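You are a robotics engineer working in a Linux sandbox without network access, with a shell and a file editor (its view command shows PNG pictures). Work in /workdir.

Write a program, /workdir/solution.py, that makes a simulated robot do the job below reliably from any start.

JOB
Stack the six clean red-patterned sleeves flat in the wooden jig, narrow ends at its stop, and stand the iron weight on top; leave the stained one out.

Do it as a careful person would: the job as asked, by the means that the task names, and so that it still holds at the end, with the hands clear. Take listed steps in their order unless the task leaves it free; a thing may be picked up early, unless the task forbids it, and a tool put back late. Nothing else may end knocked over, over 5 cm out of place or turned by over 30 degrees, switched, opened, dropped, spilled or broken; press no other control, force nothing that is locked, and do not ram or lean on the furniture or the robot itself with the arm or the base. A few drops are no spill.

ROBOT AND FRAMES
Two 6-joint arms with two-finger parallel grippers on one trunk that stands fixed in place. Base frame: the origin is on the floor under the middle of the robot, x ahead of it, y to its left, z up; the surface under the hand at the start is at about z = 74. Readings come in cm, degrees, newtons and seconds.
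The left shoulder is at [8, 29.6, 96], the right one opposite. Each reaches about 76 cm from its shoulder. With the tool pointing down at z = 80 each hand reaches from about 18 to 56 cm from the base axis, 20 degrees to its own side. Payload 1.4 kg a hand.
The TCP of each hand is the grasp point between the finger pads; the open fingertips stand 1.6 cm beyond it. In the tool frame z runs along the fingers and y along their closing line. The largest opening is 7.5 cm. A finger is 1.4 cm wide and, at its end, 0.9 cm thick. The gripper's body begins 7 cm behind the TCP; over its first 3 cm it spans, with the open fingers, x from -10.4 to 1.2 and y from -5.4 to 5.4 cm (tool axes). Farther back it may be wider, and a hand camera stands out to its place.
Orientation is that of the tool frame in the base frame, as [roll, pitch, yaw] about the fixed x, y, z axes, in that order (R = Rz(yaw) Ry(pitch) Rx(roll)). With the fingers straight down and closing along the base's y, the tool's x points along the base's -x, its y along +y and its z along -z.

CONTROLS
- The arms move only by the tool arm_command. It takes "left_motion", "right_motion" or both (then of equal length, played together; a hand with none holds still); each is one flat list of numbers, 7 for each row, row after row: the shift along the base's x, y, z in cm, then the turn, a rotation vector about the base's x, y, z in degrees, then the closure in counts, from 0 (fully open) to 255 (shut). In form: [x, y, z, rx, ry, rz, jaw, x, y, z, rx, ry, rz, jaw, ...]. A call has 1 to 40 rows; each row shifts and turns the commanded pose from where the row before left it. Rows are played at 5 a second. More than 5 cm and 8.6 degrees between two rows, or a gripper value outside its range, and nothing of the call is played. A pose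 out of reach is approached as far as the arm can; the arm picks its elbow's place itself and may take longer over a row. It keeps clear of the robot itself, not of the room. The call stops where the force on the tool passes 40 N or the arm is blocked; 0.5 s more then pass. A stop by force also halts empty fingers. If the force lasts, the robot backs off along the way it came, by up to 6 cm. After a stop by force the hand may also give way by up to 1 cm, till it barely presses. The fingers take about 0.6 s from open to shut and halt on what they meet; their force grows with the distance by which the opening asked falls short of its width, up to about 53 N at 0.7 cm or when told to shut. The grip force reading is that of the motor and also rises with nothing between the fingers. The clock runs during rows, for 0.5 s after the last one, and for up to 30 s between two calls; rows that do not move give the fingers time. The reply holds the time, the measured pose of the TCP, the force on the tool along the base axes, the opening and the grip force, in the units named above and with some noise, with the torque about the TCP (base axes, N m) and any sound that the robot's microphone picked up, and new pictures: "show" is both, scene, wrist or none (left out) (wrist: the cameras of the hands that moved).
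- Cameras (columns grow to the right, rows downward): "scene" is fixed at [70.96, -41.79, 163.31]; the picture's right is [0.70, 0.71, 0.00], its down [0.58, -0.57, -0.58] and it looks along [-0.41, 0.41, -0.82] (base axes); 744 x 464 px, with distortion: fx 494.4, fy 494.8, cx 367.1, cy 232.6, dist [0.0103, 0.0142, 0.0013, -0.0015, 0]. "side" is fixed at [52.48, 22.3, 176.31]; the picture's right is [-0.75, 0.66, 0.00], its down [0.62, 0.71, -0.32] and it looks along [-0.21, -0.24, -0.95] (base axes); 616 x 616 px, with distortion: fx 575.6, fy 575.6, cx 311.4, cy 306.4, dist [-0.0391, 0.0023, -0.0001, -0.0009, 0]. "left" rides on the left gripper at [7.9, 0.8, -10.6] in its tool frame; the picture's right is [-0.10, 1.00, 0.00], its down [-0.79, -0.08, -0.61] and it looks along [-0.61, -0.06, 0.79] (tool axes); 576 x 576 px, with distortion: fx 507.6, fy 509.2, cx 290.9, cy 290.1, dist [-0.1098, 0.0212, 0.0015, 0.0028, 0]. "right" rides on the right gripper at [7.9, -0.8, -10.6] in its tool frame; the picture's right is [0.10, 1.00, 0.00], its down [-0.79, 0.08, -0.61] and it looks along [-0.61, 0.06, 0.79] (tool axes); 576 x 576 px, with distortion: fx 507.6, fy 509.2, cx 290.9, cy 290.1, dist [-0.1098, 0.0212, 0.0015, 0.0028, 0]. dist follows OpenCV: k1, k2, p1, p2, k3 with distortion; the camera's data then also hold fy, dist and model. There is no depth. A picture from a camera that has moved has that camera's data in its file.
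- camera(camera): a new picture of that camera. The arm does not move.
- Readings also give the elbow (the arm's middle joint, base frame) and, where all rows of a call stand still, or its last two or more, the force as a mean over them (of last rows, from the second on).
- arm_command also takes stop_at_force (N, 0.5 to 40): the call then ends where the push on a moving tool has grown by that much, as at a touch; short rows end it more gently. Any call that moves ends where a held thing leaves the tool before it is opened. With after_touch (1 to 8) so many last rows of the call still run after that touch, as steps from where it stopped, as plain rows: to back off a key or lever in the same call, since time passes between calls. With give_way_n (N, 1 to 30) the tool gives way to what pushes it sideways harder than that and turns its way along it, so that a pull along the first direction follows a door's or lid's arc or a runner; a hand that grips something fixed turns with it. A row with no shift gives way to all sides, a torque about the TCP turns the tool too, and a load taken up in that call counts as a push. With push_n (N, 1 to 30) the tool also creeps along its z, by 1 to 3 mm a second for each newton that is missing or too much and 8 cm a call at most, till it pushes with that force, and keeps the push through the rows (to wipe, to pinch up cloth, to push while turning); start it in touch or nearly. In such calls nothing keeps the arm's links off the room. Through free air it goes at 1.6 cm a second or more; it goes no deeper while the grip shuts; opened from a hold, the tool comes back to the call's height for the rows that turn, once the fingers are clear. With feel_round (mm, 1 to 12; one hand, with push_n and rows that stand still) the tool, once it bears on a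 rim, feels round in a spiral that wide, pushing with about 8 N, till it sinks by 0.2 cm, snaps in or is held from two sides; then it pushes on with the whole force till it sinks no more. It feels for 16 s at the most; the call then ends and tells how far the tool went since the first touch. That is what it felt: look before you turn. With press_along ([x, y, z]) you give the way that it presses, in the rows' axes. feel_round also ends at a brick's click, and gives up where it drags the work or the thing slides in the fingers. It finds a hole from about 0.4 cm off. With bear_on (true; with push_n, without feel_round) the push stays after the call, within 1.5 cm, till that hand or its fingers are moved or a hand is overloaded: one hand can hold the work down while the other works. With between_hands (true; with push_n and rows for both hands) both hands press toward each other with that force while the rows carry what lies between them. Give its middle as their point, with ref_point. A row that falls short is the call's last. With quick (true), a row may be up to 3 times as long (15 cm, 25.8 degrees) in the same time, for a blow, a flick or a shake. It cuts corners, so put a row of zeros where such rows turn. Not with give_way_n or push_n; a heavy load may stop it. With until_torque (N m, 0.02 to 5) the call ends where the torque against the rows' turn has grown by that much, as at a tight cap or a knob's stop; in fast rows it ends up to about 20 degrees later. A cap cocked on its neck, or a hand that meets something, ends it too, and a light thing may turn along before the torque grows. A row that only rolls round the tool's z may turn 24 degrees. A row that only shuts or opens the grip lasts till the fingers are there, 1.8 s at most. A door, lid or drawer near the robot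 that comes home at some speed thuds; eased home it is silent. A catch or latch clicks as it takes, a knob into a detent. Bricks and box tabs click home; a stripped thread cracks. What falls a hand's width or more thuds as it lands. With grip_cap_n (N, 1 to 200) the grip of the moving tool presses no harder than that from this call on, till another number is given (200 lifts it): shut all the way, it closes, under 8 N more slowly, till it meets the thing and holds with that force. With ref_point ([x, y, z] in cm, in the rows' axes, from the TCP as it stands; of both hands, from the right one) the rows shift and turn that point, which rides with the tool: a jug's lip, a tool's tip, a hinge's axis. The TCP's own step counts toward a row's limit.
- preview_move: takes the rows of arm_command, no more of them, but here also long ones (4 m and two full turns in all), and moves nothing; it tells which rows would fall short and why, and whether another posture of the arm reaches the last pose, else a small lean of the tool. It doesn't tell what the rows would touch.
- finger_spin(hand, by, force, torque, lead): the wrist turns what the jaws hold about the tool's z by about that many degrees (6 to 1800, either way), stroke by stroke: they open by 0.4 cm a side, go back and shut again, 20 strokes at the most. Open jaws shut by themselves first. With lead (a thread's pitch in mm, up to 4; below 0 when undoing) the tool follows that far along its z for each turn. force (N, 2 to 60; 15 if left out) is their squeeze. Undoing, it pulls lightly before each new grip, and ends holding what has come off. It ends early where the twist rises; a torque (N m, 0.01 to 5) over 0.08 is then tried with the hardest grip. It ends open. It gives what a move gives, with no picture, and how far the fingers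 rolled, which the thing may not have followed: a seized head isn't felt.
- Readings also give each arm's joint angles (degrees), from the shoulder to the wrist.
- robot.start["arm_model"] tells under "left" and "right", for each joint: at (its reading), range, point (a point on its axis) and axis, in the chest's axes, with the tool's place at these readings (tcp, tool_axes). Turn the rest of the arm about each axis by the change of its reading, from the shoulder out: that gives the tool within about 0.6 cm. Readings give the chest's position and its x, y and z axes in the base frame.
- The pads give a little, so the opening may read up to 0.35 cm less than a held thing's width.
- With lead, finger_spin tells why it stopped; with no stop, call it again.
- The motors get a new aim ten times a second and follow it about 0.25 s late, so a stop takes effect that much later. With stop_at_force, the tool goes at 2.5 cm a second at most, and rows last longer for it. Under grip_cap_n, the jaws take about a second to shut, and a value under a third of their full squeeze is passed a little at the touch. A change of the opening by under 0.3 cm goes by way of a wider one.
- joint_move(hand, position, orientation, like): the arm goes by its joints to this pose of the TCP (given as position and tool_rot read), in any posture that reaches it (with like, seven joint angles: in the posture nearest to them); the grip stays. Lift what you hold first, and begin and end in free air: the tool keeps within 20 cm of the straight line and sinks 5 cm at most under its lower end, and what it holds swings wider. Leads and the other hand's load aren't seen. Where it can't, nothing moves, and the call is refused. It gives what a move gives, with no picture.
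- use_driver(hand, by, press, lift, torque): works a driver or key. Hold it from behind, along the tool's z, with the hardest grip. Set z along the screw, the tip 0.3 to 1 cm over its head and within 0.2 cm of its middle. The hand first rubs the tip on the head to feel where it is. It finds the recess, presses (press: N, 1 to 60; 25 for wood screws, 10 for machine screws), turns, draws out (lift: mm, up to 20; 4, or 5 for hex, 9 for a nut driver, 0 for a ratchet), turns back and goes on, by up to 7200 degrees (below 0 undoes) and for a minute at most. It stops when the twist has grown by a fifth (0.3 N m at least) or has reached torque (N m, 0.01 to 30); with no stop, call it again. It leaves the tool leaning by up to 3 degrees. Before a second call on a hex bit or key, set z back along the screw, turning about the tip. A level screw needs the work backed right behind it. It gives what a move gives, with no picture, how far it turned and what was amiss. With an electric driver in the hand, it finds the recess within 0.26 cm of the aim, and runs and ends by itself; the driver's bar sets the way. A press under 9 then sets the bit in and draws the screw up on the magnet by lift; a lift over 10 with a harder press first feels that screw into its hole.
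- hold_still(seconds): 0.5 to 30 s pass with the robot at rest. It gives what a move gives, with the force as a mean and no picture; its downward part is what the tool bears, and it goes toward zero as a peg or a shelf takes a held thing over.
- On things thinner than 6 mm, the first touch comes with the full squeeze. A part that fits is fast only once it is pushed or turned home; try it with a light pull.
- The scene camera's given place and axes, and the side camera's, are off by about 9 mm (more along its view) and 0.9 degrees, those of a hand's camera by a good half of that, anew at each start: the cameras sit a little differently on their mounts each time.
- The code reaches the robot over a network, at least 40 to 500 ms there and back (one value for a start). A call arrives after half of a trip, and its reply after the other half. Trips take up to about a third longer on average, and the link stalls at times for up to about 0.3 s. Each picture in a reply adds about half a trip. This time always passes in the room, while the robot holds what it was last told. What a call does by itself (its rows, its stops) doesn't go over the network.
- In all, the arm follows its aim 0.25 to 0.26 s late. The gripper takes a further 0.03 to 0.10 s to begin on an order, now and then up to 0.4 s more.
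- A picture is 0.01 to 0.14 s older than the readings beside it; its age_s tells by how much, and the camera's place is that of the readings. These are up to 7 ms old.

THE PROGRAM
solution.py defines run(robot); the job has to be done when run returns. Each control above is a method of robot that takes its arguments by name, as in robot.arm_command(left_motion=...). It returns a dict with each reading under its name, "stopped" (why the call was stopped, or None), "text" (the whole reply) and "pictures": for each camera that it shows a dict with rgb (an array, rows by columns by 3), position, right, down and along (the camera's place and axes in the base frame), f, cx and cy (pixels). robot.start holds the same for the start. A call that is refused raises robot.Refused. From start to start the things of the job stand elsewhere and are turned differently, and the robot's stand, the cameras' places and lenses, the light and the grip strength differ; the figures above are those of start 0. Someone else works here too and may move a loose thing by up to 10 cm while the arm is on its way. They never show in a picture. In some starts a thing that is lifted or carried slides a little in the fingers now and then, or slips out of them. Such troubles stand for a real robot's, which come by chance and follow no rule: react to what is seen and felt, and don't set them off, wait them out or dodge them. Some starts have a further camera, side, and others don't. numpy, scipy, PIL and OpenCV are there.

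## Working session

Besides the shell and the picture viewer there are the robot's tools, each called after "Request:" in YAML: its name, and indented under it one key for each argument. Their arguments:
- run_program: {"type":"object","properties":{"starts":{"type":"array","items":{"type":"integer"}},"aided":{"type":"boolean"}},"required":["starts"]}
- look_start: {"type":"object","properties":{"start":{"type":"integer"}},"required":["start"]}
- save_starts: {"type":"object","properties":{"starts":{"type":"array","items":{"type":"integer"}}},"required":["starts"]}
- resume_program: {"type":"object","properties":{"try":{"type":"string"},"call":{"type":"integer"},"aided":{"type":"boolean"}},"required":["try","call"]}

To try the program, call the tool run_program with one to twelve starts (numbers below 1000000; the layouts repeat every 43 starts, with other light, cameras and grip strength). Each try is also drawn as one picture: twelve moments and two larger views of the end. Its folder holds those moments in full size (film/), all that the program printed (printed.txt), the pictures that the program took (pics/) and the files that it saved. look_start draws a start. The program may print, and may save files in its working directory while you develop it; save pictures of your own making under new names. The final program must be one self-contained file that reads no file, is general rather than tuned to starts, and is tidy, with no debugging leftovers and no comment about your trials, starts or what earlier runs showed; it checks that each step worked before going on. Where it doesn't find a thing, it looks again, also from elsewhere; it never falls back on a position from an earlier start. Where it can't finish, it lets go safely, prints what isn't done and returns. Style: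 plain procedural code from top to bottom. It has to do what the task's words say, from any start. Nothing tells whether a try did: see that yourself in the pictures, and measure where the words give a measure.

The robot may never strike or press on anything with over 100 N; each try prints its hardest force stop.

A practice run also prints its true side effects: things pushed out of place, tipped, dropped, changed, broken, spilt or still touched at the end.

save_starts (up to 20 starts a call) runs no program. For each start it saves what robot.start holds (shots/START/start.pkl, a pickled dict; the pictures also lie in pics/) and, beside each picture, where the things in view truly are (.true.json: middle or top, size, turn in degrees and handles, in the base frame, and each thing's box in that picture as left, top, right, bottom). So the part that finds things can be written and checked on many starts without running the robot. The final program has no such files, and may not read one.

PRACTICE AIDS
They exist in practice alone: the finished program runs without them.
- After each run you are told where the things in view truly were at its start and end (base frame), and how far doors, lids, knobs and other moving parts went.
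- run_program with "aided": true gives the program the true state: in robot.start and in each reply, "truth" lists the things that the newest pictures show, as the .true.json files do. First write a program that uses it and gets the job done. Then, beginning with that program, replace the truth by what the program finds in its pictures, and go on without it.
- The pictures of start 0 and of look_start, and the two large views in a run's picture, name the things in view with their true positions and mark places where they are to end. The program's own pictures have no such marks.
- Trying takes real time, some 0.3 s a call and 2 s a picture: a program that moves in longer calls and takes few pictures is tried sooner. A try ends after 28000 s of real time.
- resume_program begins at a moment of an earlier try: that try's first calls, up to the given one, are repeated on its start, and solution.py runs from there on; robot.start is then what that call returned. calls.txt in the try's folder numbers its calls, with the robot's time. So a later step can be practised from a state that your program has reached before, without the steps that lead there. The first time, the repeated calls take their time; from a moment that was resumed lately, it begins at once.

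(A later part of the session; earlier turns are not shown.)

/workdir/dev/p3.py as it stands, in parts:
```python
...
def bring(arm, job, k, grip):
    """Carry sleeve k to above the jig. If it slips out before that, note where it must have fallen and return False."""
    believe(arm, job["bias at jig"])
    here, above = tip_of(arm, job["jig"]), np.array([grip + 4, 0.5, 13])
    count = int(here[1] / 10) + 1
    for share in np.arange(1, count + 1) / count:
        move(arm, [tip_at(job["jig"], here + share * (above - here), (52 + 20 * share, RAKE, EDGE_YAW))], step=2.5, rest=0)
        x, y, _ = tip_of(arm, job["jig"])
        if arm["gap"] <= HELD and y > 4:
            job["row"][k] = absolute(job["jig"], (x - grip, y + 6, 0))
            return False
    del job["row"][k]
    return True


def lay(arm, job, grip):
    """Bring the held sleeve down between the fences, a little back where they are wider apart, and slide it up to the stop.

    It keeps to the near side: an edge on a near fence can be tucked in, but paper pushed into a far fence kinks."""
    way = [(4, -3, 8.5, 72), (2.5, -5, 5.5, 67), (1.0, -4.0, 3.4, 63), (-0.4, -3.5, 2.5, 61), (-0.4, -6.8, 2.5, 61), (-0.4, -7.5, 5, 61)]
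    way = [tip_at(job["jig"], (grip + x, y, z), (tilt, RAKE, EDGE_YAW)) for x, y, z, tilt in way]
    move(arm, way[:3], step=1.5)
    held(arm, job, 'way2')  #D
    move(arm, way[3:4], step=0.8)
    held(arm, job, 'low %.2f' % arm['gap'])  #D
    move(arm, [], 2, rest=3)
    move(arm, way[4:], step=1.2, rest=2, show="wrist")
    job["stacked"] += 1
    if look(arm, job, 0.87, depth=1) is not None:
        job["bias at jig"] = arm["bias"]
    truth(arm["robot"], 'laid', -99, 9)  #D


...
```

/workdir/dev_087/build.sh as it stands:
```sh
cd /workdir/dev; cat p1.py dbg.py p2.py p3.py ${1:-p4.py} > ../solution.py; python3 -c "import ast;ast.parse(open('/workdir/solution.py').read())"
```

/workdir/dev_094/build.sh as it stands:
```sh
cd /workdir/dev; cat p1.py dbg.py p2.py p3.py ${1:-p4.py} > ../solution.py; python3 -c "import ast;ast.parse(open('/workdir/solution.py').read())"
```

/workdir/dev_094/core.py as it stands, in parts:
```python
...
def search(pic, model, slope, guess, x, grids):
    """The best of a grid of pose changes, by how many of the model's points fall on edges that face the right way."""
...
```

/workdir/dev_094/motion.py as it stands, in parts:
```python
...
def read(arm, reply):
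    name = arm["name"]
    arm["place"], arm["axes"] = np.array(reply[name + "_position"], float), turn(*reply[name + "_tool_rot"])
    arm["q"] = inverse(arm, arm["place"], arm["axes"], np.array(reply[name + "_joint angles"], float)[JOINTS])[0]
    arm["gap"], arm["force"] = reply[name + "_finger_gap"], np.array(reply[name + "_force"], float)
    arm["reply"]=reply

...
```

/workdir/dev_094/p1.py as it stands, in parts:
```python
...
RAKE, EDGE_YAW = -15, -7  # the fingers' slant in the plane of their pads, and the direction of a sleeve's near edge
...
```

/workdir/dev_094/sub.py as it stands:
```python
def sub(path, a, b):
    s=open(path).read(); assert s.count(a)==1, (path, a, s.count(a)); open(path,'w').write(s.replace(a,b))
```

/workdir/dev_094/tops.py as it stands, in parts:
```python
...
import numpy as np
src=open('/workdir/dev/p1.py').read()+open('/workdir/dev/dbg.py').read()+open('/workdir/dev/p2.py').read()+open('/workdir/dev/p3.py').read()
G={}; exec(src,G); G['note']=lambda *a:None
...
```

View /workdir/dev/a.png

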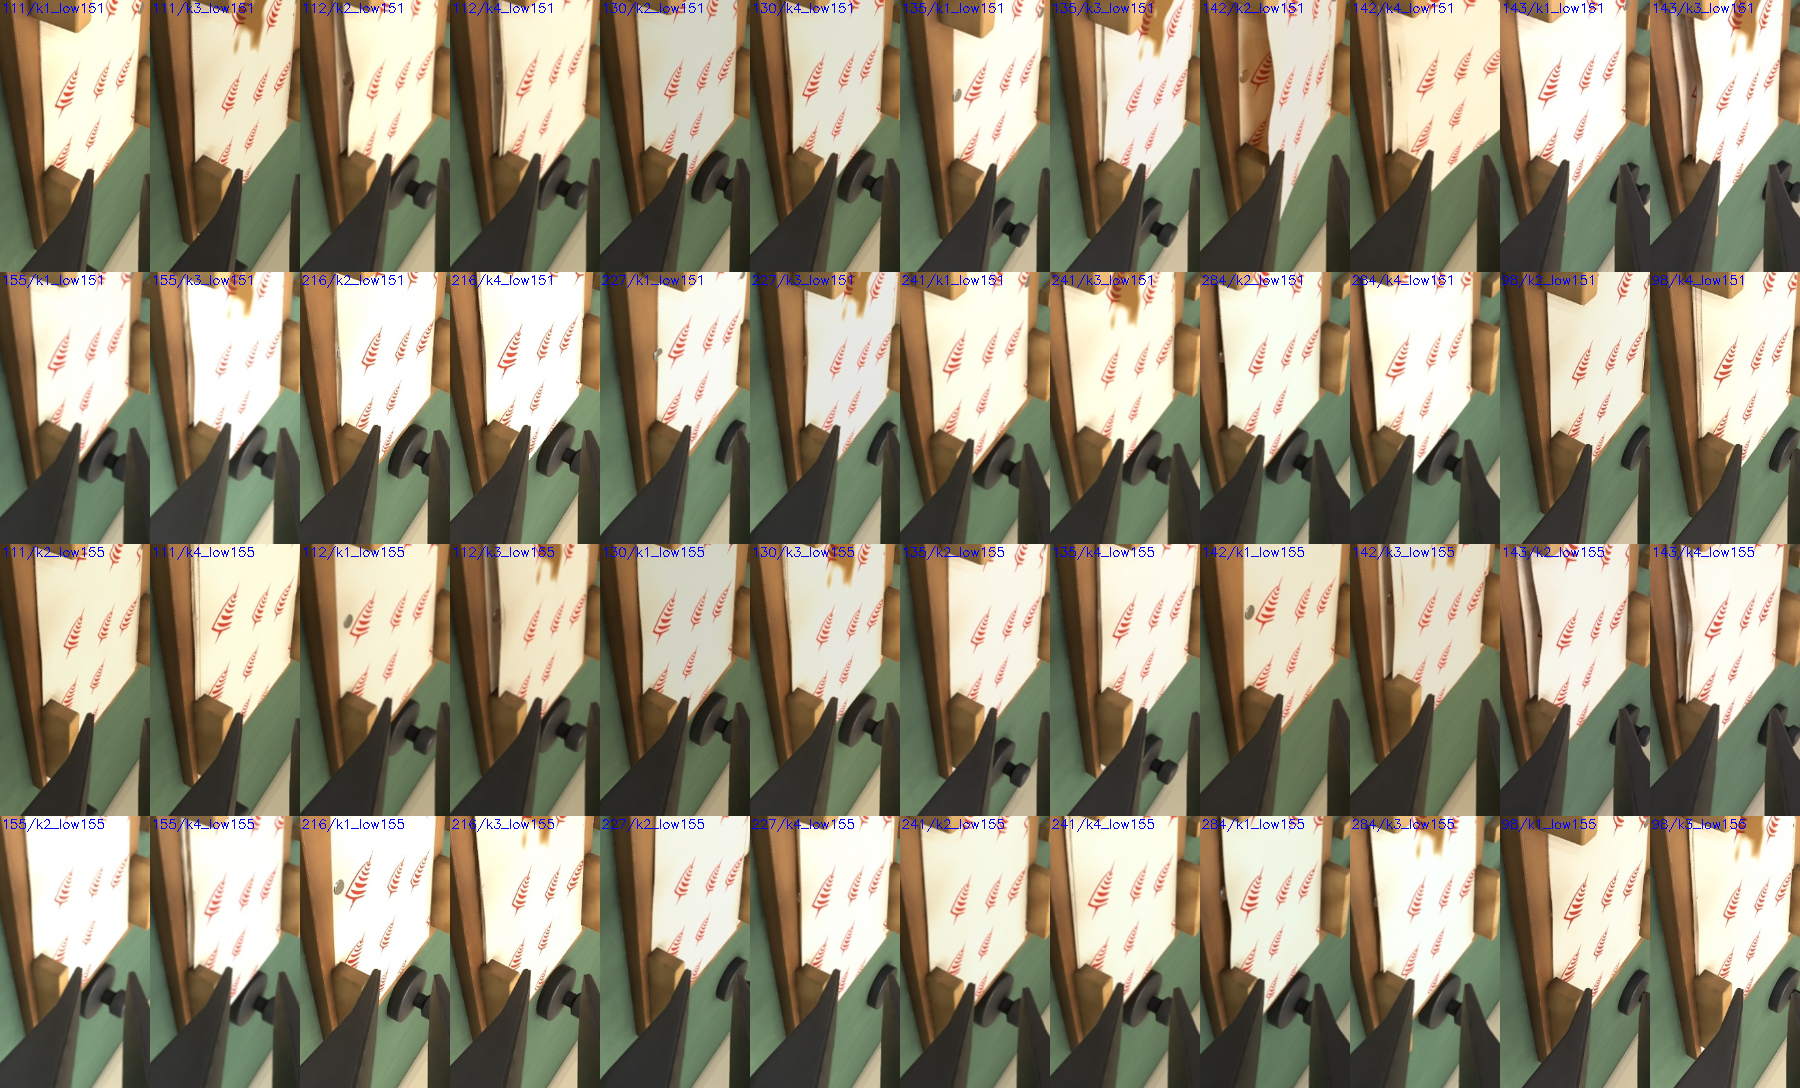

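```bash
cd /workdir && cat dev/laystats.py; cat dev/ktiles.py; cat dev/creases2.py; cat dev/sum.sh
```

```text
import glob,re,sys,numpy as np
np.set_printoptions(precision=1,suppress=True,linewidth=220)
num=lambda s:[float(x) for x in re.findall(r'-?\d+\.?\d*(?:e-?\d+)?',s)]
out=[];R={}
for pat in sys.argv[1:]:
  for run in sorted(glob.glob('/workdir/runs/'+pat)):
    try: L=open(run+'/log.txt').read()
    except OSError: continue
    n=0
    for part in L.split('SLEEVE ')[1:]:
        name=re.search(r"'(\w+)'",part)[1]; sh=re.findall(r'   shut (.*)',part); w=re.search(r'CORN way2 (.*)',part); l=re.search(r'CORN laid (.*)',part)
        if not l or 'none' in l[1]+w[1]: out.append('%s %s.%s none'%(name,run.split('start')[-1],part[0])); continue
        n+=1; w,l=np.array(num(w[1])),np.array(num(l[1])); top=l[15]-0.1*n-0.2; cov=max(num(re.search(r'faults (\[.*?\])',part)[1]))
        yaw=lambda c:np.degrees(np.arctan2(c[7]+c[10]-c[1]-c[4],c[6]+c[9]-c[0]-c[3]))
        R.setdefault(name,[]).append([top>0.35 and cov<0.3,cov>0.3,len(sh)>1,'stopped' in part,l[12]-13.6,l[13],yaw(l),w[1],w[7],w[4],w[10],yaw(w)])
        if top>0.25 or cov>0.3 or len(sh)>1 or 'stopped' in part or l[12]>14.4: out.append('%-8s %4s.%s x%d g %.1f y %.2f z %.1f gap %.2f'%(name,run.split('start')[-1],part[0],len(sh),*[num(sh[-1])[i] for i in (0,2,3,4)])+' top %.1f cov %.1f %s way2 %s laid %s'%(top,cov,'STOP'*('stopped' in part),w[:12].reshape(4,3)[:,1:].ravel(),l[12:15]))
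print('\n'.join(sorted(out)))
np.set_printoptions(precision=2)
for k,v in R.items(): v=np.array(v,float); print(k,len(v),'kink/fence/miss/stop',v[:,:4].sum(0),'x,y,yaw | way2 NNy WNy NFy WFy yaw',v[:,4:].mean(0),v[:,4:].std(0))
import glob,sys,cv2,numpy as np,os
fs=sorted([f for p in sys.argv[1:] for f in glob.glob('/workdir/runs/'+p+'/k?_*.jpg')],key=lambda f:os.path.basename(f)[3:]+f)
t=[]
for f in fs:
    im=cv2.resize(cv2.imread(f)[:,40:260],(150,272)); cv2.putText(im,f.split('start')[-1][:-4],(1,12),0,0.42,(255,0,0),1); t.append(im)
n=12; t+=[np.zeros_like(t[0])]*(-len(t)%n)
cv2.imwrite('/workdir/dev/a.png',np.vstack([np.hstack(t[i:i+n]) for i in range(0,len(t),n)]))
import pickle,cv2,numpy as np,glob,re,sys,os
os.chdir('/tmp'); sys.path.insert(0,'/workdir')
src=''.join(open('/workdir/dev/'+f).read() for f in ('p1.py','dbg.py','p2.py','p3.py','p4.py')); S={}; exec(src,S)
tiles=[]
for pat in sys.argv[1:]:
  for run in sorted(glob.glob('/workdir/runs/'+pat)):
    L=open(run+'/log.txt').read()
    for part in L.split('SLEEVE ')[1:]:
        if 'faults' not in part: continue
        head=part.split('faults')[0]
        last=head[[m.start() for m in re.finditer(r'mv r .* gap 0\.[012]',head)][-1]:]
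        ds=re.findall(r'dump (\d+)',last)
        if not ds: continue
        a,j=pickle.load(open(run+'/d%02d.pkl'%int(ds[0]),'rb'))
        pic=a['reply']['pictures']['right']
        view={'lens':pic,'place':a['place']+a['axes']@a['mount'][0],'axes':a['axes']@a['mount'][1]}
        u,v=S['project'](view,S['outof'](j['jig'],[14.5,-4.3,75.6])).astype(int)
        im=cv2.copyMakeBorder(pic['rgb'][...,::-1],200,200,200,200,0)[v+200-130:v+200+110,u+200-50:u+200+50].copy()
        tag='%s/%s.%s'%(run.split('/')[-1][:3],run.split('start')[-1],part[0])
        im=cv2.resize(im,(90,216)); cv2.putText(im,tag,(1,12),0,0.42,(255,0,0),1)
        tiles.append(im)
n=18
for p in range(0,len(tiles),n*4):
    t=tiles[p:p+n*4]; t+= [np.zeros_like(tiles[0])]*(-len(t)%n)
    cv2.imwrite('/workdir/dev/cr%d.png'%(p//(n*4)),np.vstack([np.hstack(t[i:i+n]) for i in range(0,len(t),n)]))
print(len(tiles))
for r in "$@"; do echo "== $r"; sh /workdir/dev/show.sh $r 200 | awk '/^SLEEVE/{printf "\nS%s:", $2} /^ drag/{printf " D"} /^ shut/{printf " shut%s", $NF} /^ faults/{printf " chk"} /on stop/{printf " stop%.2f", $3} /tucked/{printf " TUCK"} /RESYNC/{printf " RESYNC"} /HOOKED/{printf " HOOKED"} /JAM/{printf " JAM"} /stopped/{printf " STOPPED"} /scene weight/{printf "\nW:"} /^ knob/{printf " knob"} /nolook/{printf " nolook"}  END{print ""}'; sh /workdir/dev/show.sh $r 220 | grep "TRUE end"; cat /workdir/runs/$r*/printed.txt | head -5; done
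```

```bash
cd /workdir; python3 - <<'E'
import glob,re,numpy as np
num=lambda s:[float(x) for x in re.findall(r'-?\d+\.?\d*(?:e-?\d+)?',s)]
for run in sorted(glob.glob('/workdir/runs/104_*')):
    L=open(run+'/log.txt').read(); prev=0.1
    for n,part in enumerate(L.split('SLEEVE ')[1:]):
        name=re.search(r"'(\w+)'",part)[1]; sh=num(re.findall(r'   shut (.*)',part)[-1]); l=num(re.search(r'CORN laid (.*)',part)[1]); w=num(re.search(r'CORN way2 (.*)',part)[1])
        sl=num(re.findall(r'   slid (.*)',part)[-1])
        print(run[-8:],n,name,sh,'slid',sl,'top',l[15],'w2 top',w[15],'ctr',w[12:15])
E
```

```text
start111 0 low151 [14.95, 15.07, -2.33, 1.6, 0.15] slid [-0.13, 1.46, 0.22] top 0.3 w2 top 3.5 ctr [14.4, -0.5, 1.5]
start111 1 low155 [15.4, 15.21, -2.23, 1.48, 0.15] slid [0.04, 1.53, 0.09] top 0.4 w2 top 3.6 ctr [14.7, -1.0, 1.6]
start111 2 low151 [15.15, 14.97, -2.18, 1.47, 0.15] slid [0.05, 1.45, 0.11] top 0.4 w2 top 3.3 ctr [14.7, -0.7, 1.4]
start111 3 low155 [15.56, 15.81, -2.51, 1.72, 0.16] slid [0.09, 1.34, 0.15] top 0.4 w2 top 3.0 ctr [14.4, -0.4, 1.3]
start112 0 low155 [15.46, 15.38, -2.17, 1.77, 0.14] slid [-0.01, 1.53, 0.13] top 0.3 w2 top 3.5 ctr [14.8, -0.6, 1.6]
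start112 1 low151 [14.99, 15.03, -2.07, 2.01, 0.14] slid [-0.03, 1.56, 0.23] top 1.1 w2 top 3.8 ctr [14.9, -1.0, 1.7]
start112 2 low155 [15.44, 15.41, -2.14, 1.84, 0.15] slid [0.01, 1.52, 0.18] top 1.1 w2 top 3.4 ctr [14.9, -0.8, 1.6]
start112 3 low151 [15.06, 15.06, -2.24, 1.83, 0.15] slid [0.05, 1.47, 0.15] top 1.0 w2 top 3.1 ctr [14.6, -0.7, 1.4]
start130 0 low155 [15.29, 15.11, -2.26, 1.58, 0.14] slid [-0.19, 1.26, 0.05] top 0.4 w2 top 3.5 ctr [14.6, -0.4, 1.5]
start130 1 low151 [15.09, 15.08, -2.27, 1.69, 0.17] slid [0.04, 1.38, 0.19] top 0.4 w2 top 3.7 ctr [14.9, -0.7, 1.7]
start130 2 low155 [15.64, 15.31, -2.3, 1.51, 0.16] slid [0.14, 1.46, 0.2] top 0.5 w2 top 3.3 ctr [15.0, -0.5, 1.5]
start130 3 low151 [14.9, 14.75, -2.17, 1.62, 0.16] slid [-0.11, 1.35, 0.2] top 0.6 w2 top 3.2 ctr [14.7, -0.6, 1.5]
start135 0 low151 [14.99, 14.84, -2.36, 2.13, 0.15] slid [-0.09, 1.44, 0.14] top 0.3 w2 top 3.5 ctr [14.3, -0.4, 1.5]
start135 1 low155 [15.5, 15.42, -2.09, 2.33, 0.13] slid [0.11, 1.57, 0.14] top 0.3 w2 top 3.6 ctr [14.9, -0.6, 1.6]
start135 2 low151 [15.02, 15.15, -1.85, 2.5, 0.17] slid [-0.05, 1.52, 0.32] top 0.6 w2 top 3.6 ctr [15.2, -0.4, 1.6]
start135 3 low155 [15.46, 15.44, -2.38, 1.59, 0.15] slid [0.04, 1.6, 0.21] top 0.6 w2 top 2.3 ctr [14.6, -0.3, 0.9]
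start142 0 low155 [15.55, 15.37, -2.05, 1.73, 0.15] slid [0.08, 1.47, 0.09] top 0.3 w2 top 3.2 ctr [14.7, -0.2, 1.3]
start142 1 low151 [14.99, 14.88, -2.4, 1.47, 0.15] slid [-0.02, 1.31, 0.13] top 3.0 w2 top 3.5 ctr [14.3, -1.0, 1.7]
start142 2 low155 [15.53, 15.63, -2.51, 2.05, 0.15] slid [0.06, 1.34, 0.35] top 0.9 w2 top 3.3 ctr [14.4, -0.7, 1.5]
start142 3 low151 [15.03, 14.95, -3.07, 2.05, 0.08] slid [-0.07, -0.02, 0.08] top 3.1 w2 top 4.3 ctr [13.4, -0.2, 2.6]
start143 0 low151 [15.04, 14.87, -2.41, 1.93, 0.13] slid [-0.04, 1.31, 0.15] top 0.3 w2 top 3.5 ctr [14.6, -0.5, 1.5]
start143 1 low155 [15.37, 15.43, -1.99, 2.16, 0.14] slid [-0.11, 1.28, 0.08] top 1.0 w2 top 3.8 ctr [15.2, -0.5, 1.8]
start143 2 low151 [15.07, 15.05, -2.1, 1.82, 0.15] slid [0.03, 1.49, 0.21] top 1.5 w2 top 3.6 ctr [14.8, -0.5, 1.7]
start143 3 low155 [15.44, 15.47, -1.83, 2.51, 0.17] slid [0.0, 1.54, 0.26] top 1.2 w2 top 3.4 ctr [14.7, -0.1, 1.5]
start155 0 low151 [15.08, 14.79, -2.39, 1.73, 0.15] slid [0.01, 1.44, 0.23] top 0.3 w2 top 3.5 ctr [14.9, -0.6, 1.5]
start155 1 low155 [15.62, 15.42, -2.4, 1.55, 0.16] slid [0.1, 1.56, 0.25] top 0.4 w2 top 3.3 ctr [14.9, -0.7, 1.5]
start155 2 low151 [15.04, 14.71, -1.95, 1.85, 0.15] slid [0.06, 1.46, 0.09] top 0.6 w2 top 3.4 ctr [15.0, -0.6, 1.5]
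start155 3 low155 [15.43, 15.14, -2.17, 1.74, 0.17] slid [-0.04, 1.4, 0.26] top 0.7 w2 top 3.2 ctr [15.0, -0.6, 1.4]
start216 0 low155 [15.41, 15.21, -2.08, 1.6, 0.15] slid [-0.07, 1.4, 0.07] top 0.3 w2 top 3.5 ctr [14.7, -0.4, 1.5]
start216 1 low151 [15.01, 15.25, -2.16, 1.85, 0.16] slid [-0.01, 1.61, 0.17] top 0.5 w2 top 3.7 ctr [15.2, -0.6, 1.6]
start216 2 low155 [15.57, 15.55, -2.33, 1.68, 0.16] slid [0.1, 1.52, 0.25] top 0.5 w2 top 3.4 ctr [14.9, -0.6, 1.6]
start216 3 low151 [14.99, 14.66, -2.29, 1.66, 0.15] slid [-0.02, 1.43, 0.24] top 0.6 w2 top 3.3 ctr [14.8, -0.5, 1.5]
start227 0 low151 [15.08, 14.98, -2.66, 1.84, 0.14] slid [-0.0, 0.93, 0.13] top 0.3 w2 top 3.3 ctr [14.4, -0.4, 1.4]
start227 1 low155 [15.71, 15.21, -2.36, 1.72, 0.15] slid [0.22, 1.62, 0.33] top 0.3 w2 top 3.8 ctr [15.2, -0.4, 1.7]
start227 2 low151 [14.96, 14.64, -2.11, 1.86, 0.15] slid [-0.11, 1.41, 0.4] top 0.5 w2 top 3.7 ctr [14.9, -0.3, 1.7]
start227 3 low155 [15.38, 15.28, -2.08, 1.98, 0.16] slid [-0.11, 0.26, 0.04] top 0.5 w2 top 3.5 ctr [14.9, -0.3, 1.6]
start241 0 low151 [15.03, 15.12, -2.57, 1.55, 0.12] slid [-0.05, 1.11, 0.07] top 0.4 w2 top 3.6 ctr [14.3, -0.8, 1.6]
start241 1 low155 [15.33, 15.36, -2.1, 1.94, 0.14] slid [-0.16, 1.51, 0.14] top 0.4 w2 top 3.6 ctr [15.0, -0.6, 1.6]
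start241 2 low151 [15.2, 14.88, -2.38, 1.44, 0.15] slid [0.17, 1.53, 0.18] top 0.4 w2 top 3.5 ctr [14.9, -0.8, 1.6]
start241 3 low155 [15.42, 15.35, -2.13, 1.75, 0.11] slid [-0.02, 1.53, 0.08] top 0.4 w2 top 3.2 ctr [15.0, -0.5, 1.4]
start284 0 low155 [15.49, 15.55, -2.27, 1.9, 0.11] slid [0.03, 0.57, 0.1] top 0.7 w2 top 3.9 ctr [15.6, -0.8, 1.6]
start284 1 low151 [15.02, 14.66, -2.31, 1.45, 0.15] slid [0.04, 1.49, 0.14] top 0.7 w2 top 3.7 ctr [15.0, -0.6, 1.6]
start284 2 low155 [15.4, 15.84, -2.08, 1.95, 0.17] slid [-0.12, 1.47, 0.1] top 0.6 w2 top 3.7 ctr [15.0, -0.6, 1.7]
start284 3 low151 [15.15, 14.88, -1.92, 1.67, 0.15] slid [0.09, 1.58, 0.19] top 0.7 w2 top 3.6 ctr [15.2, -0.5, 1.6]
_start98 0 low155 [15.43, 14.94, -2.22, 1.89, 0.16] slid [-0.05, 1.55, 0.21] top 0.3 w2 top 3.6 ctr [14.9, -0.4, 1.6]
_start98 1 low151 [14.97, 14.81, -2.72, 1.38, 0.14] slid [-0.08, 0.76, 0.05] top 0.4 w2 top 3.8 ctr [14.3, -1.0, 1.7]
_start98 2 low155 [15.49, 15.49, -2.01, 1.97, 0.18] slid [-0.02, 1.53, 0.19] top 0.5 w2 top 3.8 ctr [15.0, -0.8, 1.7]
_start98 3 low151 [15.12, 14.89, -1.98, 2.01, 0.13] slid [0.04, 1.55, 0.32] top 0.5 w2 top 3.5 ctr [15.3, -0.6, 1.6]
```

```bash
cd /workdir && cat dev/p2.py
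```

```text
# ---------------------------------------------------------------- arms

class Unfinished(Exception):
    """A step failed although it was tried again."""


JOINTS = [0, 1, 3, 4, 5, 6]
PLAY = np.array([0.3, 1.45, 1.15, 0.75, 0.85, 0.55])


def forward(arm, q):
    """Pose of the TCP at these joint angles, and how it changes with each of them."""
    model, axes, shift, joints = arm["model"], np.eye(3), arm["chest"], []
    for angle, j in zip(q, JOINTS):
        point, axis = axes @ model["point"][j] + shift, axes @ model["axis"][j]
        joints.append((point, axis))
        step = spin(axis * (angle - model["at"][j]))
        axes, shift = step @ axes, step @ (shift - point) + point
    tcp = axes @ model["tcp"] + shift
    points, lines = np.array(joints).transpose(1, 0, 2)
    return tcp, axes @ np.transpose(model["tool_axes"]), np.vstack([np.radians(np.cross(lines, tcp - points).T), lines.T])


def inverse(arm, place, axes, q):
    """Joint angles for a pose, starting from q, and what is left of the distance to it."""
    low, high = np.array(arm["model"]["range"])[JOINTS].T
    for _ in range(25):
        tcp, now, jacobian = forward(arm, q)
        error = np.r_[place - tcp, rotvec(axes @ now.T)]
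        if np.abs(error).max() < 0.005:
            break
        step = np.linalg.solve(jacobian.T @ jacobian + 1e-4 * np.eye(6), jacobian.T @ error)
        q = np.clip(q + step / max(1, np.abs(step).max() / 20), low, high)
    return q, np.abs(error).max()


def believe(arm, bias):
    """Take the joints to stand this far from their motors' readings."""
    arm["bias"] = bias
    arm["place"], arm["axes"], _ = forward(arm, arm["motors"] + bias)


def read(arm, reply):
    name = arm["name"]
    place, axes = np.array(reply[name + "_position"], float), turn(*reply[name + "_tool_rot"])
    arm["motors"] = inverse(arm, place, axes, np.array(reply[name + "_joint angles"], float)[JOINTS])[0]
    arm["gap"], arm["force"], arm["reply"] = reply[name + "_finger_gap"], np.array(reply[name + "_force"], float), reply
    believe(arm, arm["bias"])


def new_arm(robot, name, home):
    arm = {"name": name, "robot": robot, "model": robot.start["arm_model"][name], "chest": np.array(robot.start["chest position"], float),
           "opening": 7.5, "lead": np.array([-PLAY, PLAY]), "bias": np.zeros(6), "mount": None, "located": False, "level": 0.3}
    read(arm, robot.start)
    arm["aim"], arm["home"] = (arm["place"], arm["axes"]), (np.array(home, float), DOWN)
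    return arm


def learn(arm, way, moved):
    """Note how far each joint has stayed behind its aim: a small surprise is friction, a large one a load, which acts both ways."""
    lag = inverse(arm, *arm["aim"], arm["motors"])[0] - arm["motors"]
    change = lag - np.where(way > 0, arm["lead"][1], arm["lead"][0])
    driven = moved | (way * change > 0)
    change = np.where(driven, change, lag - np.clip(lag, *arm["lead"]))
    friction = np.clip(change, -0.3 - 0.5 * PLAY, 0.3 + 0.5 * PLAY)
    arm["lead"] = arm["lead"] + change - friction + friction * driven * np.where([way < 0, way > 0], 0.8, 0.15)


def move(arm, poses, opening=None, step=3.0, rest=1, free=True, stalls=0, **options):
    """Take the TCP through the poses on straight lines, aiming each joint past its goal by its friction.

    In free air, where the arm comes to rest teaches how much that friction is, and a stopped move is finished slowly.
    Tells whether all rows were played; if not, the hand steps away from the robot's body if that was in the way, and the aim is taken anew."""
    arm["opening"] = arm["opening"] if opening is None else opening
    counts = 255 * (1 - arm["opening"] / 7.5)
    origin, before, (aim, aim_axes) = arm["place"], arm["motors"], arm["aim"]
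    lead = np.clip(inverse(arm, aim, aim_axes, before)[0] - before, *arm["lead"])
    place, axes, rows, passed, way = arm["place"], arm["axes"], [], [], np.zeros(6)
    q = anchor = before + arm["bias"]
    for k, (goal, goal_axes) in enumerate(poses):
        swing = rotvec(goal_axes @ axes.T)
        n = int(max(np.linalg.norm(goal - place) / step, np.linalg.norm(swing) / (2.5 * step))) + 1
        for s in np.arange(1, n + 1) / n:
            q = inverse(arm, place + s * (goal - place), spin(s * swing) @ axes, q)[0]
            moving = np.abs(q - anchor) > 0.08
            way, anchor = np.where(moving, np.sign(q - anchor), way), np.where(moving, q, anchor)
            lead = np.where(way > 0, arm["lead"][1], np.where(way < 0, arm["lead"][0], 0.6 * lead + 0.4 * arm["lead"].mean(0)))
            target, target_axes, _ = forward(arm, q - arm["bias"] + lead)
            row = np.r_[target - aim, rotvec(target_axes @ aim_axes.T)]
            parts = int(max(np.linalg.norm(row[:3]) / 4.9, np.linalg.norm(row[3:]) / 8.4)) + 1
            rows += [[*(row / parts), counts]] * parts
            passed.append((place + (s - 0.5 / n) * (goal - place), k))
            aim, aim_axes = target, target_axes
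        place, axes = goal, goal_axes
    rows += [[0, 0, 0, 0, 0, 0, counts]] * rest
    for k in range(0, len(rows), 40):
        chosen = {key: value for key, value in options.items() if key != "show" or k + 40 >= len(rows)}
        reply = arm["robot"].arm_command(**{arm["name"] + "_motion": np.ravel(rows[k:k + 40]).tolist()}, **chosen)
        stopped, short = bool(reply["stopped"]), "out of reach" in reply["text"]
        if stopped or short:
            break
    if short and "body" in reply["text"] and reply[arm["name"] + "_position"][2] > DECK + 6:
        reply = arm["robot"].arm_command(**{arm["name"] + "_motion": [3, 0, 0, 0, 0, 0, counts] + [0, 0, 0, 0, 0, 0, counts] * 2})
        note('   BACKOFF', reply['text'][-150:])  #D
    read(arm, reply)
    missing, loaded = np.linalg.norm(place - arm["place"]), arm["gap"] > arm["opening"] + 1
    arm["aim"] = aim, aim_axes
    if len(poses): note('  mv', arm["name"][0], 't %.1f' % reply['t'], 'err', arm['place'] - poses[-1][0], rotvec(arm['axes'] @ poses[-1][1].T), 'F', arm['force'], 'gap', arm['gap'], reply['stopped'] or '')  #D
    if stopped or short or free and rest and missing > 2.5 and not loaded:
        arm["aim"] = forward(arm, arm["motors"] + (0 if stopped else lead))[:2]
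        if stopped: note('   ROWS', np.array(rows[k:k + 6]), reply[arm["name"] + "_joint angles"], reply["text"][:900])  #D
        note('   RESYNC', round(missing, 2), [l for l in reply['text'].split('\n') if 'reach' in l or 'commanded' in l])  #D
    elif free and rest:
        learn(arm, way, way * (arm["motors"] - before) > 0.15)
    if stopped and free and passed and missing > 3:
        stalls += missing > np.linalg.norm(place - origin) - 1
        if stalls > 3:
            raise Unfinished("the %s arm is blocked" % arm["name"])
        k = min(passed, key=lambda point: np.linalg.norm(point[0] - arm["place"]))[1]
        return move(arm, poses[k:], step=1, rest=rest, stalls=stalls, **dict(options, stop_at_force=30))
    return not (stopped or short)


def arrive(arm, pose, within, **options):
    """Move to a pose, and again while the arm comes to rest too far from it."""
    for _ in range(4):
        move(arm, [pose], **options)
        if np.linalg.norm(arm["place"] - pose[0]) < within:
            break


def tip_at(frame, point, tilt, gap=0.0):
    """The TCP pose that puts the right-hand fingertip at a point of a flat frame (z above the deck), the tool tilted from straight down."""
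    axes = turn(z=frame[2] + tilt[2]) @ turn(x=tilt[0]) @ turn(y=tilt[1]) @ DOWN
    return outof(frame, point) + [0, 0, DECK] - axes @ [0, -gap / 2, 1.6], axes


def tip_of(arm, frame, gap=0.0):
    return into(frame, arm["place"] + arm["axes"] @ [0, -gap / 2, 1.6]) - [0, 0, DECK]


def touch(arm, frame, point, tilt, gap=0.0):
    """Lower the fingertip toward this point, and on past it, until something holds it up. Returns its height there."""
    for depth in point[2] - np.array([0, 0.5, 1.0]):
        move(arm, [tip_at(frame, (point[0], point[1], depth), tilt, gap)], step=1, free=False)
        level = tip_of(arm, frame, gap)[2]
        note('   touch', tip_of(arm, frame, gap) - [point[0], point[1], 0], depth)  #D
        if level > depth + 0.3:
            break
    return level


def give(arm, way):
    """How far the soft joints let a fingertip go along each axis, for each cm that it is pushed up while it slides this way."""
    rates = forward(arm, arm["motors"])[2][:3]
    sideways = rates[:2] @ (PLAY * rates[2]) / (PLAY @ rates[2] ** 2)
    return np.r_[sideways * (0.65 - 0.5 * unit(way) @ outward(arm, arm["place"])), 1]


def from_shoulder(arm, point):
    return (point - arm["chest"] - arm["model"]["point"][0]) * [1, 1, 0]


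def outward(arm, point):
    return unit(from_shoulder(arm, point))


def bearing(arm, point):
    return np.degrees(np.arctan2(*outward(arm, point)[1::-1]))


def reaches(arm, pose, spare=2.5):
    return inverse(arm, pose[0] + spare * outward(arm, pose[0]), pose[1], arm["motors"])[1] < 0.05


def withdraw(arm):
    """Straight up, then back to the arm's resting place."""
    if np.linalg.norm(arm["place"] - arm["home"][0]) > 4:
        lift = arm["place"] + [0, 0, max(0, DECK + 10 - arm["place"][2])] - outward(arm, arm["place"])
        move(arm, [(lift, arm["axes"]), arm["home"]], rest=0)


def scene_view(robot):
    return new_view(robot.camera(camera="scene")["pictures"]["scene"])


def hand_view(arm):
    """What the hand's camera shows now, placed where the arm is believed to be."""
    name = arm["name"]
    picture = arm["reply"].get("pictures", {}).get(name) or arm["robot"].camera(camera=name)["pictures"][name]
    if arm["mount"] is None:
        arm["mount"] = find_mount(picture, *forward(arm, arm["motors"])[:2], arm["gap"])
    view = dict(new_view(picture), place=arm["place"] + arm["axes"] @ arm["mount"][0], axes=arm["axes"] @ arm["mount"][1])
    mask_fingers(view, arm["place"], arm["axes"], arm["gap"])
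    return view


def correct(arm, change):
    q = inverse(arm, arm["place"] + change[:3], spin(change[3:]) @ arm["axes"], arm["motors"] + arm["bias"])[0]
    believe(arm, q - arm["motors"])
```

```bash
cd /workdir && grep -h "   shut" runs/094_*/log.txt | awk '{print $2}' | python3 -c "
import sys,numpy as np
v=np.array([float(x) for x in sys.stdin]);print(len(v),v.mean(),v.std(),np.percentile(v,[5,25,50,75,95]))"; python3 - <<'E'
import sys; sys.path.insert(0,'/workdir/dev')
from sub import sub
p='/workdir/dev/p3.py'
sub(p,'''here + share * (above - here), (52 + 20 * share, RAKE, EDGE_YAW))]''','''here + share * (above - here), (52, RAKE, EDGE_YAW))]''')
sub(p,'''    """Carry sleeve k to above the jig. If it slips out before that, note where it must have fallen and return False."""''',
'''    """Carry sleeve k to above the jig, hanging steeply so that it doesn't fold at the pads.

    If it slips out on the way, note where it must have fallen and return False."""''')
sub(p,'''[(4, -3, 8.5, 72), (2.5, -5, 5.5, 67), (1.0''','''[(4, -3, 8.5, 53), (2.5, -5, 5.5, 59), (1.0''')
E
sh dev/build.sh; diff dev_094/p3.py dev/p3.py; ls runs | cut -d_ -f2 | sed 's/start//' | sort -n | uniq | tr '\n' ' '
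```

```text
72 15.441666666666666 0.20793294859427916 [15.016  15.41   15.48   15.5525 15.6835]
220a221
>     held(arm, job, 'shut')  #D
230c231,233
<     """Carry sleeve k to above the jig. If it slips out before that, note where it must have fallen and return False."""
---
>     """Carry sleeve k to above the jig, hanging steeply so that it doesn't fold at the pads.
> 
>     If it slips out on the way, note where it must have fallen and return False."""
235c238
<         move(arm, [tip_at(job["jig"], here + share * (above - here), (52 + 20 * share, RAKE, EDGE_YAW))], step=2.5, rest=0)
---
>         move(arm, [tip_at(job["jig"], here + share * (above - here), (52, RAKE, EDGE_YAW))], step=2.5, rest=0)
248c251
<     way = [(4, -3, 8.5, 72), (2.5, -5, 5.5, 67), (1.0, -4.0, 3.4, 63), (-0.4, -3.5, 2.5, 61), (-0.4, -6.8, 2.5, 61), (-0.4, -7.5, 5, 61)]
---
>     way = [(4, -3, 8.5, 53), (2.5, -5, 5.5, 59), (1.0, -4.0, 3.4, 63), (-0.4, -3.5, 2.5, 61), (-0.4, -6.8, 2.5, 61), (-0.4, -7.5, 5, 61)]
250a254
>     held(arm, job, 'way2')  #D
0 1 2 3 4 5 7 8 9 11 12 13 14 15 16 18 19 22 25 26 27 28 29 43 44 45 46 47 48 51 52 55 56 57 58 59 61 62 63 69 72 86 87 88 89 90 91 92 93 94 95 96 97 98 99 100 101 102 103 104 105 106 107 108 109 110 111 112 113 114 115 129 130 131 132 133 134 135 136 137 138 139 140 141 142 143 144 145 146 147 148 150 151 152 153 154 155 198 216 227 228 240 241 271 283 284 
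```

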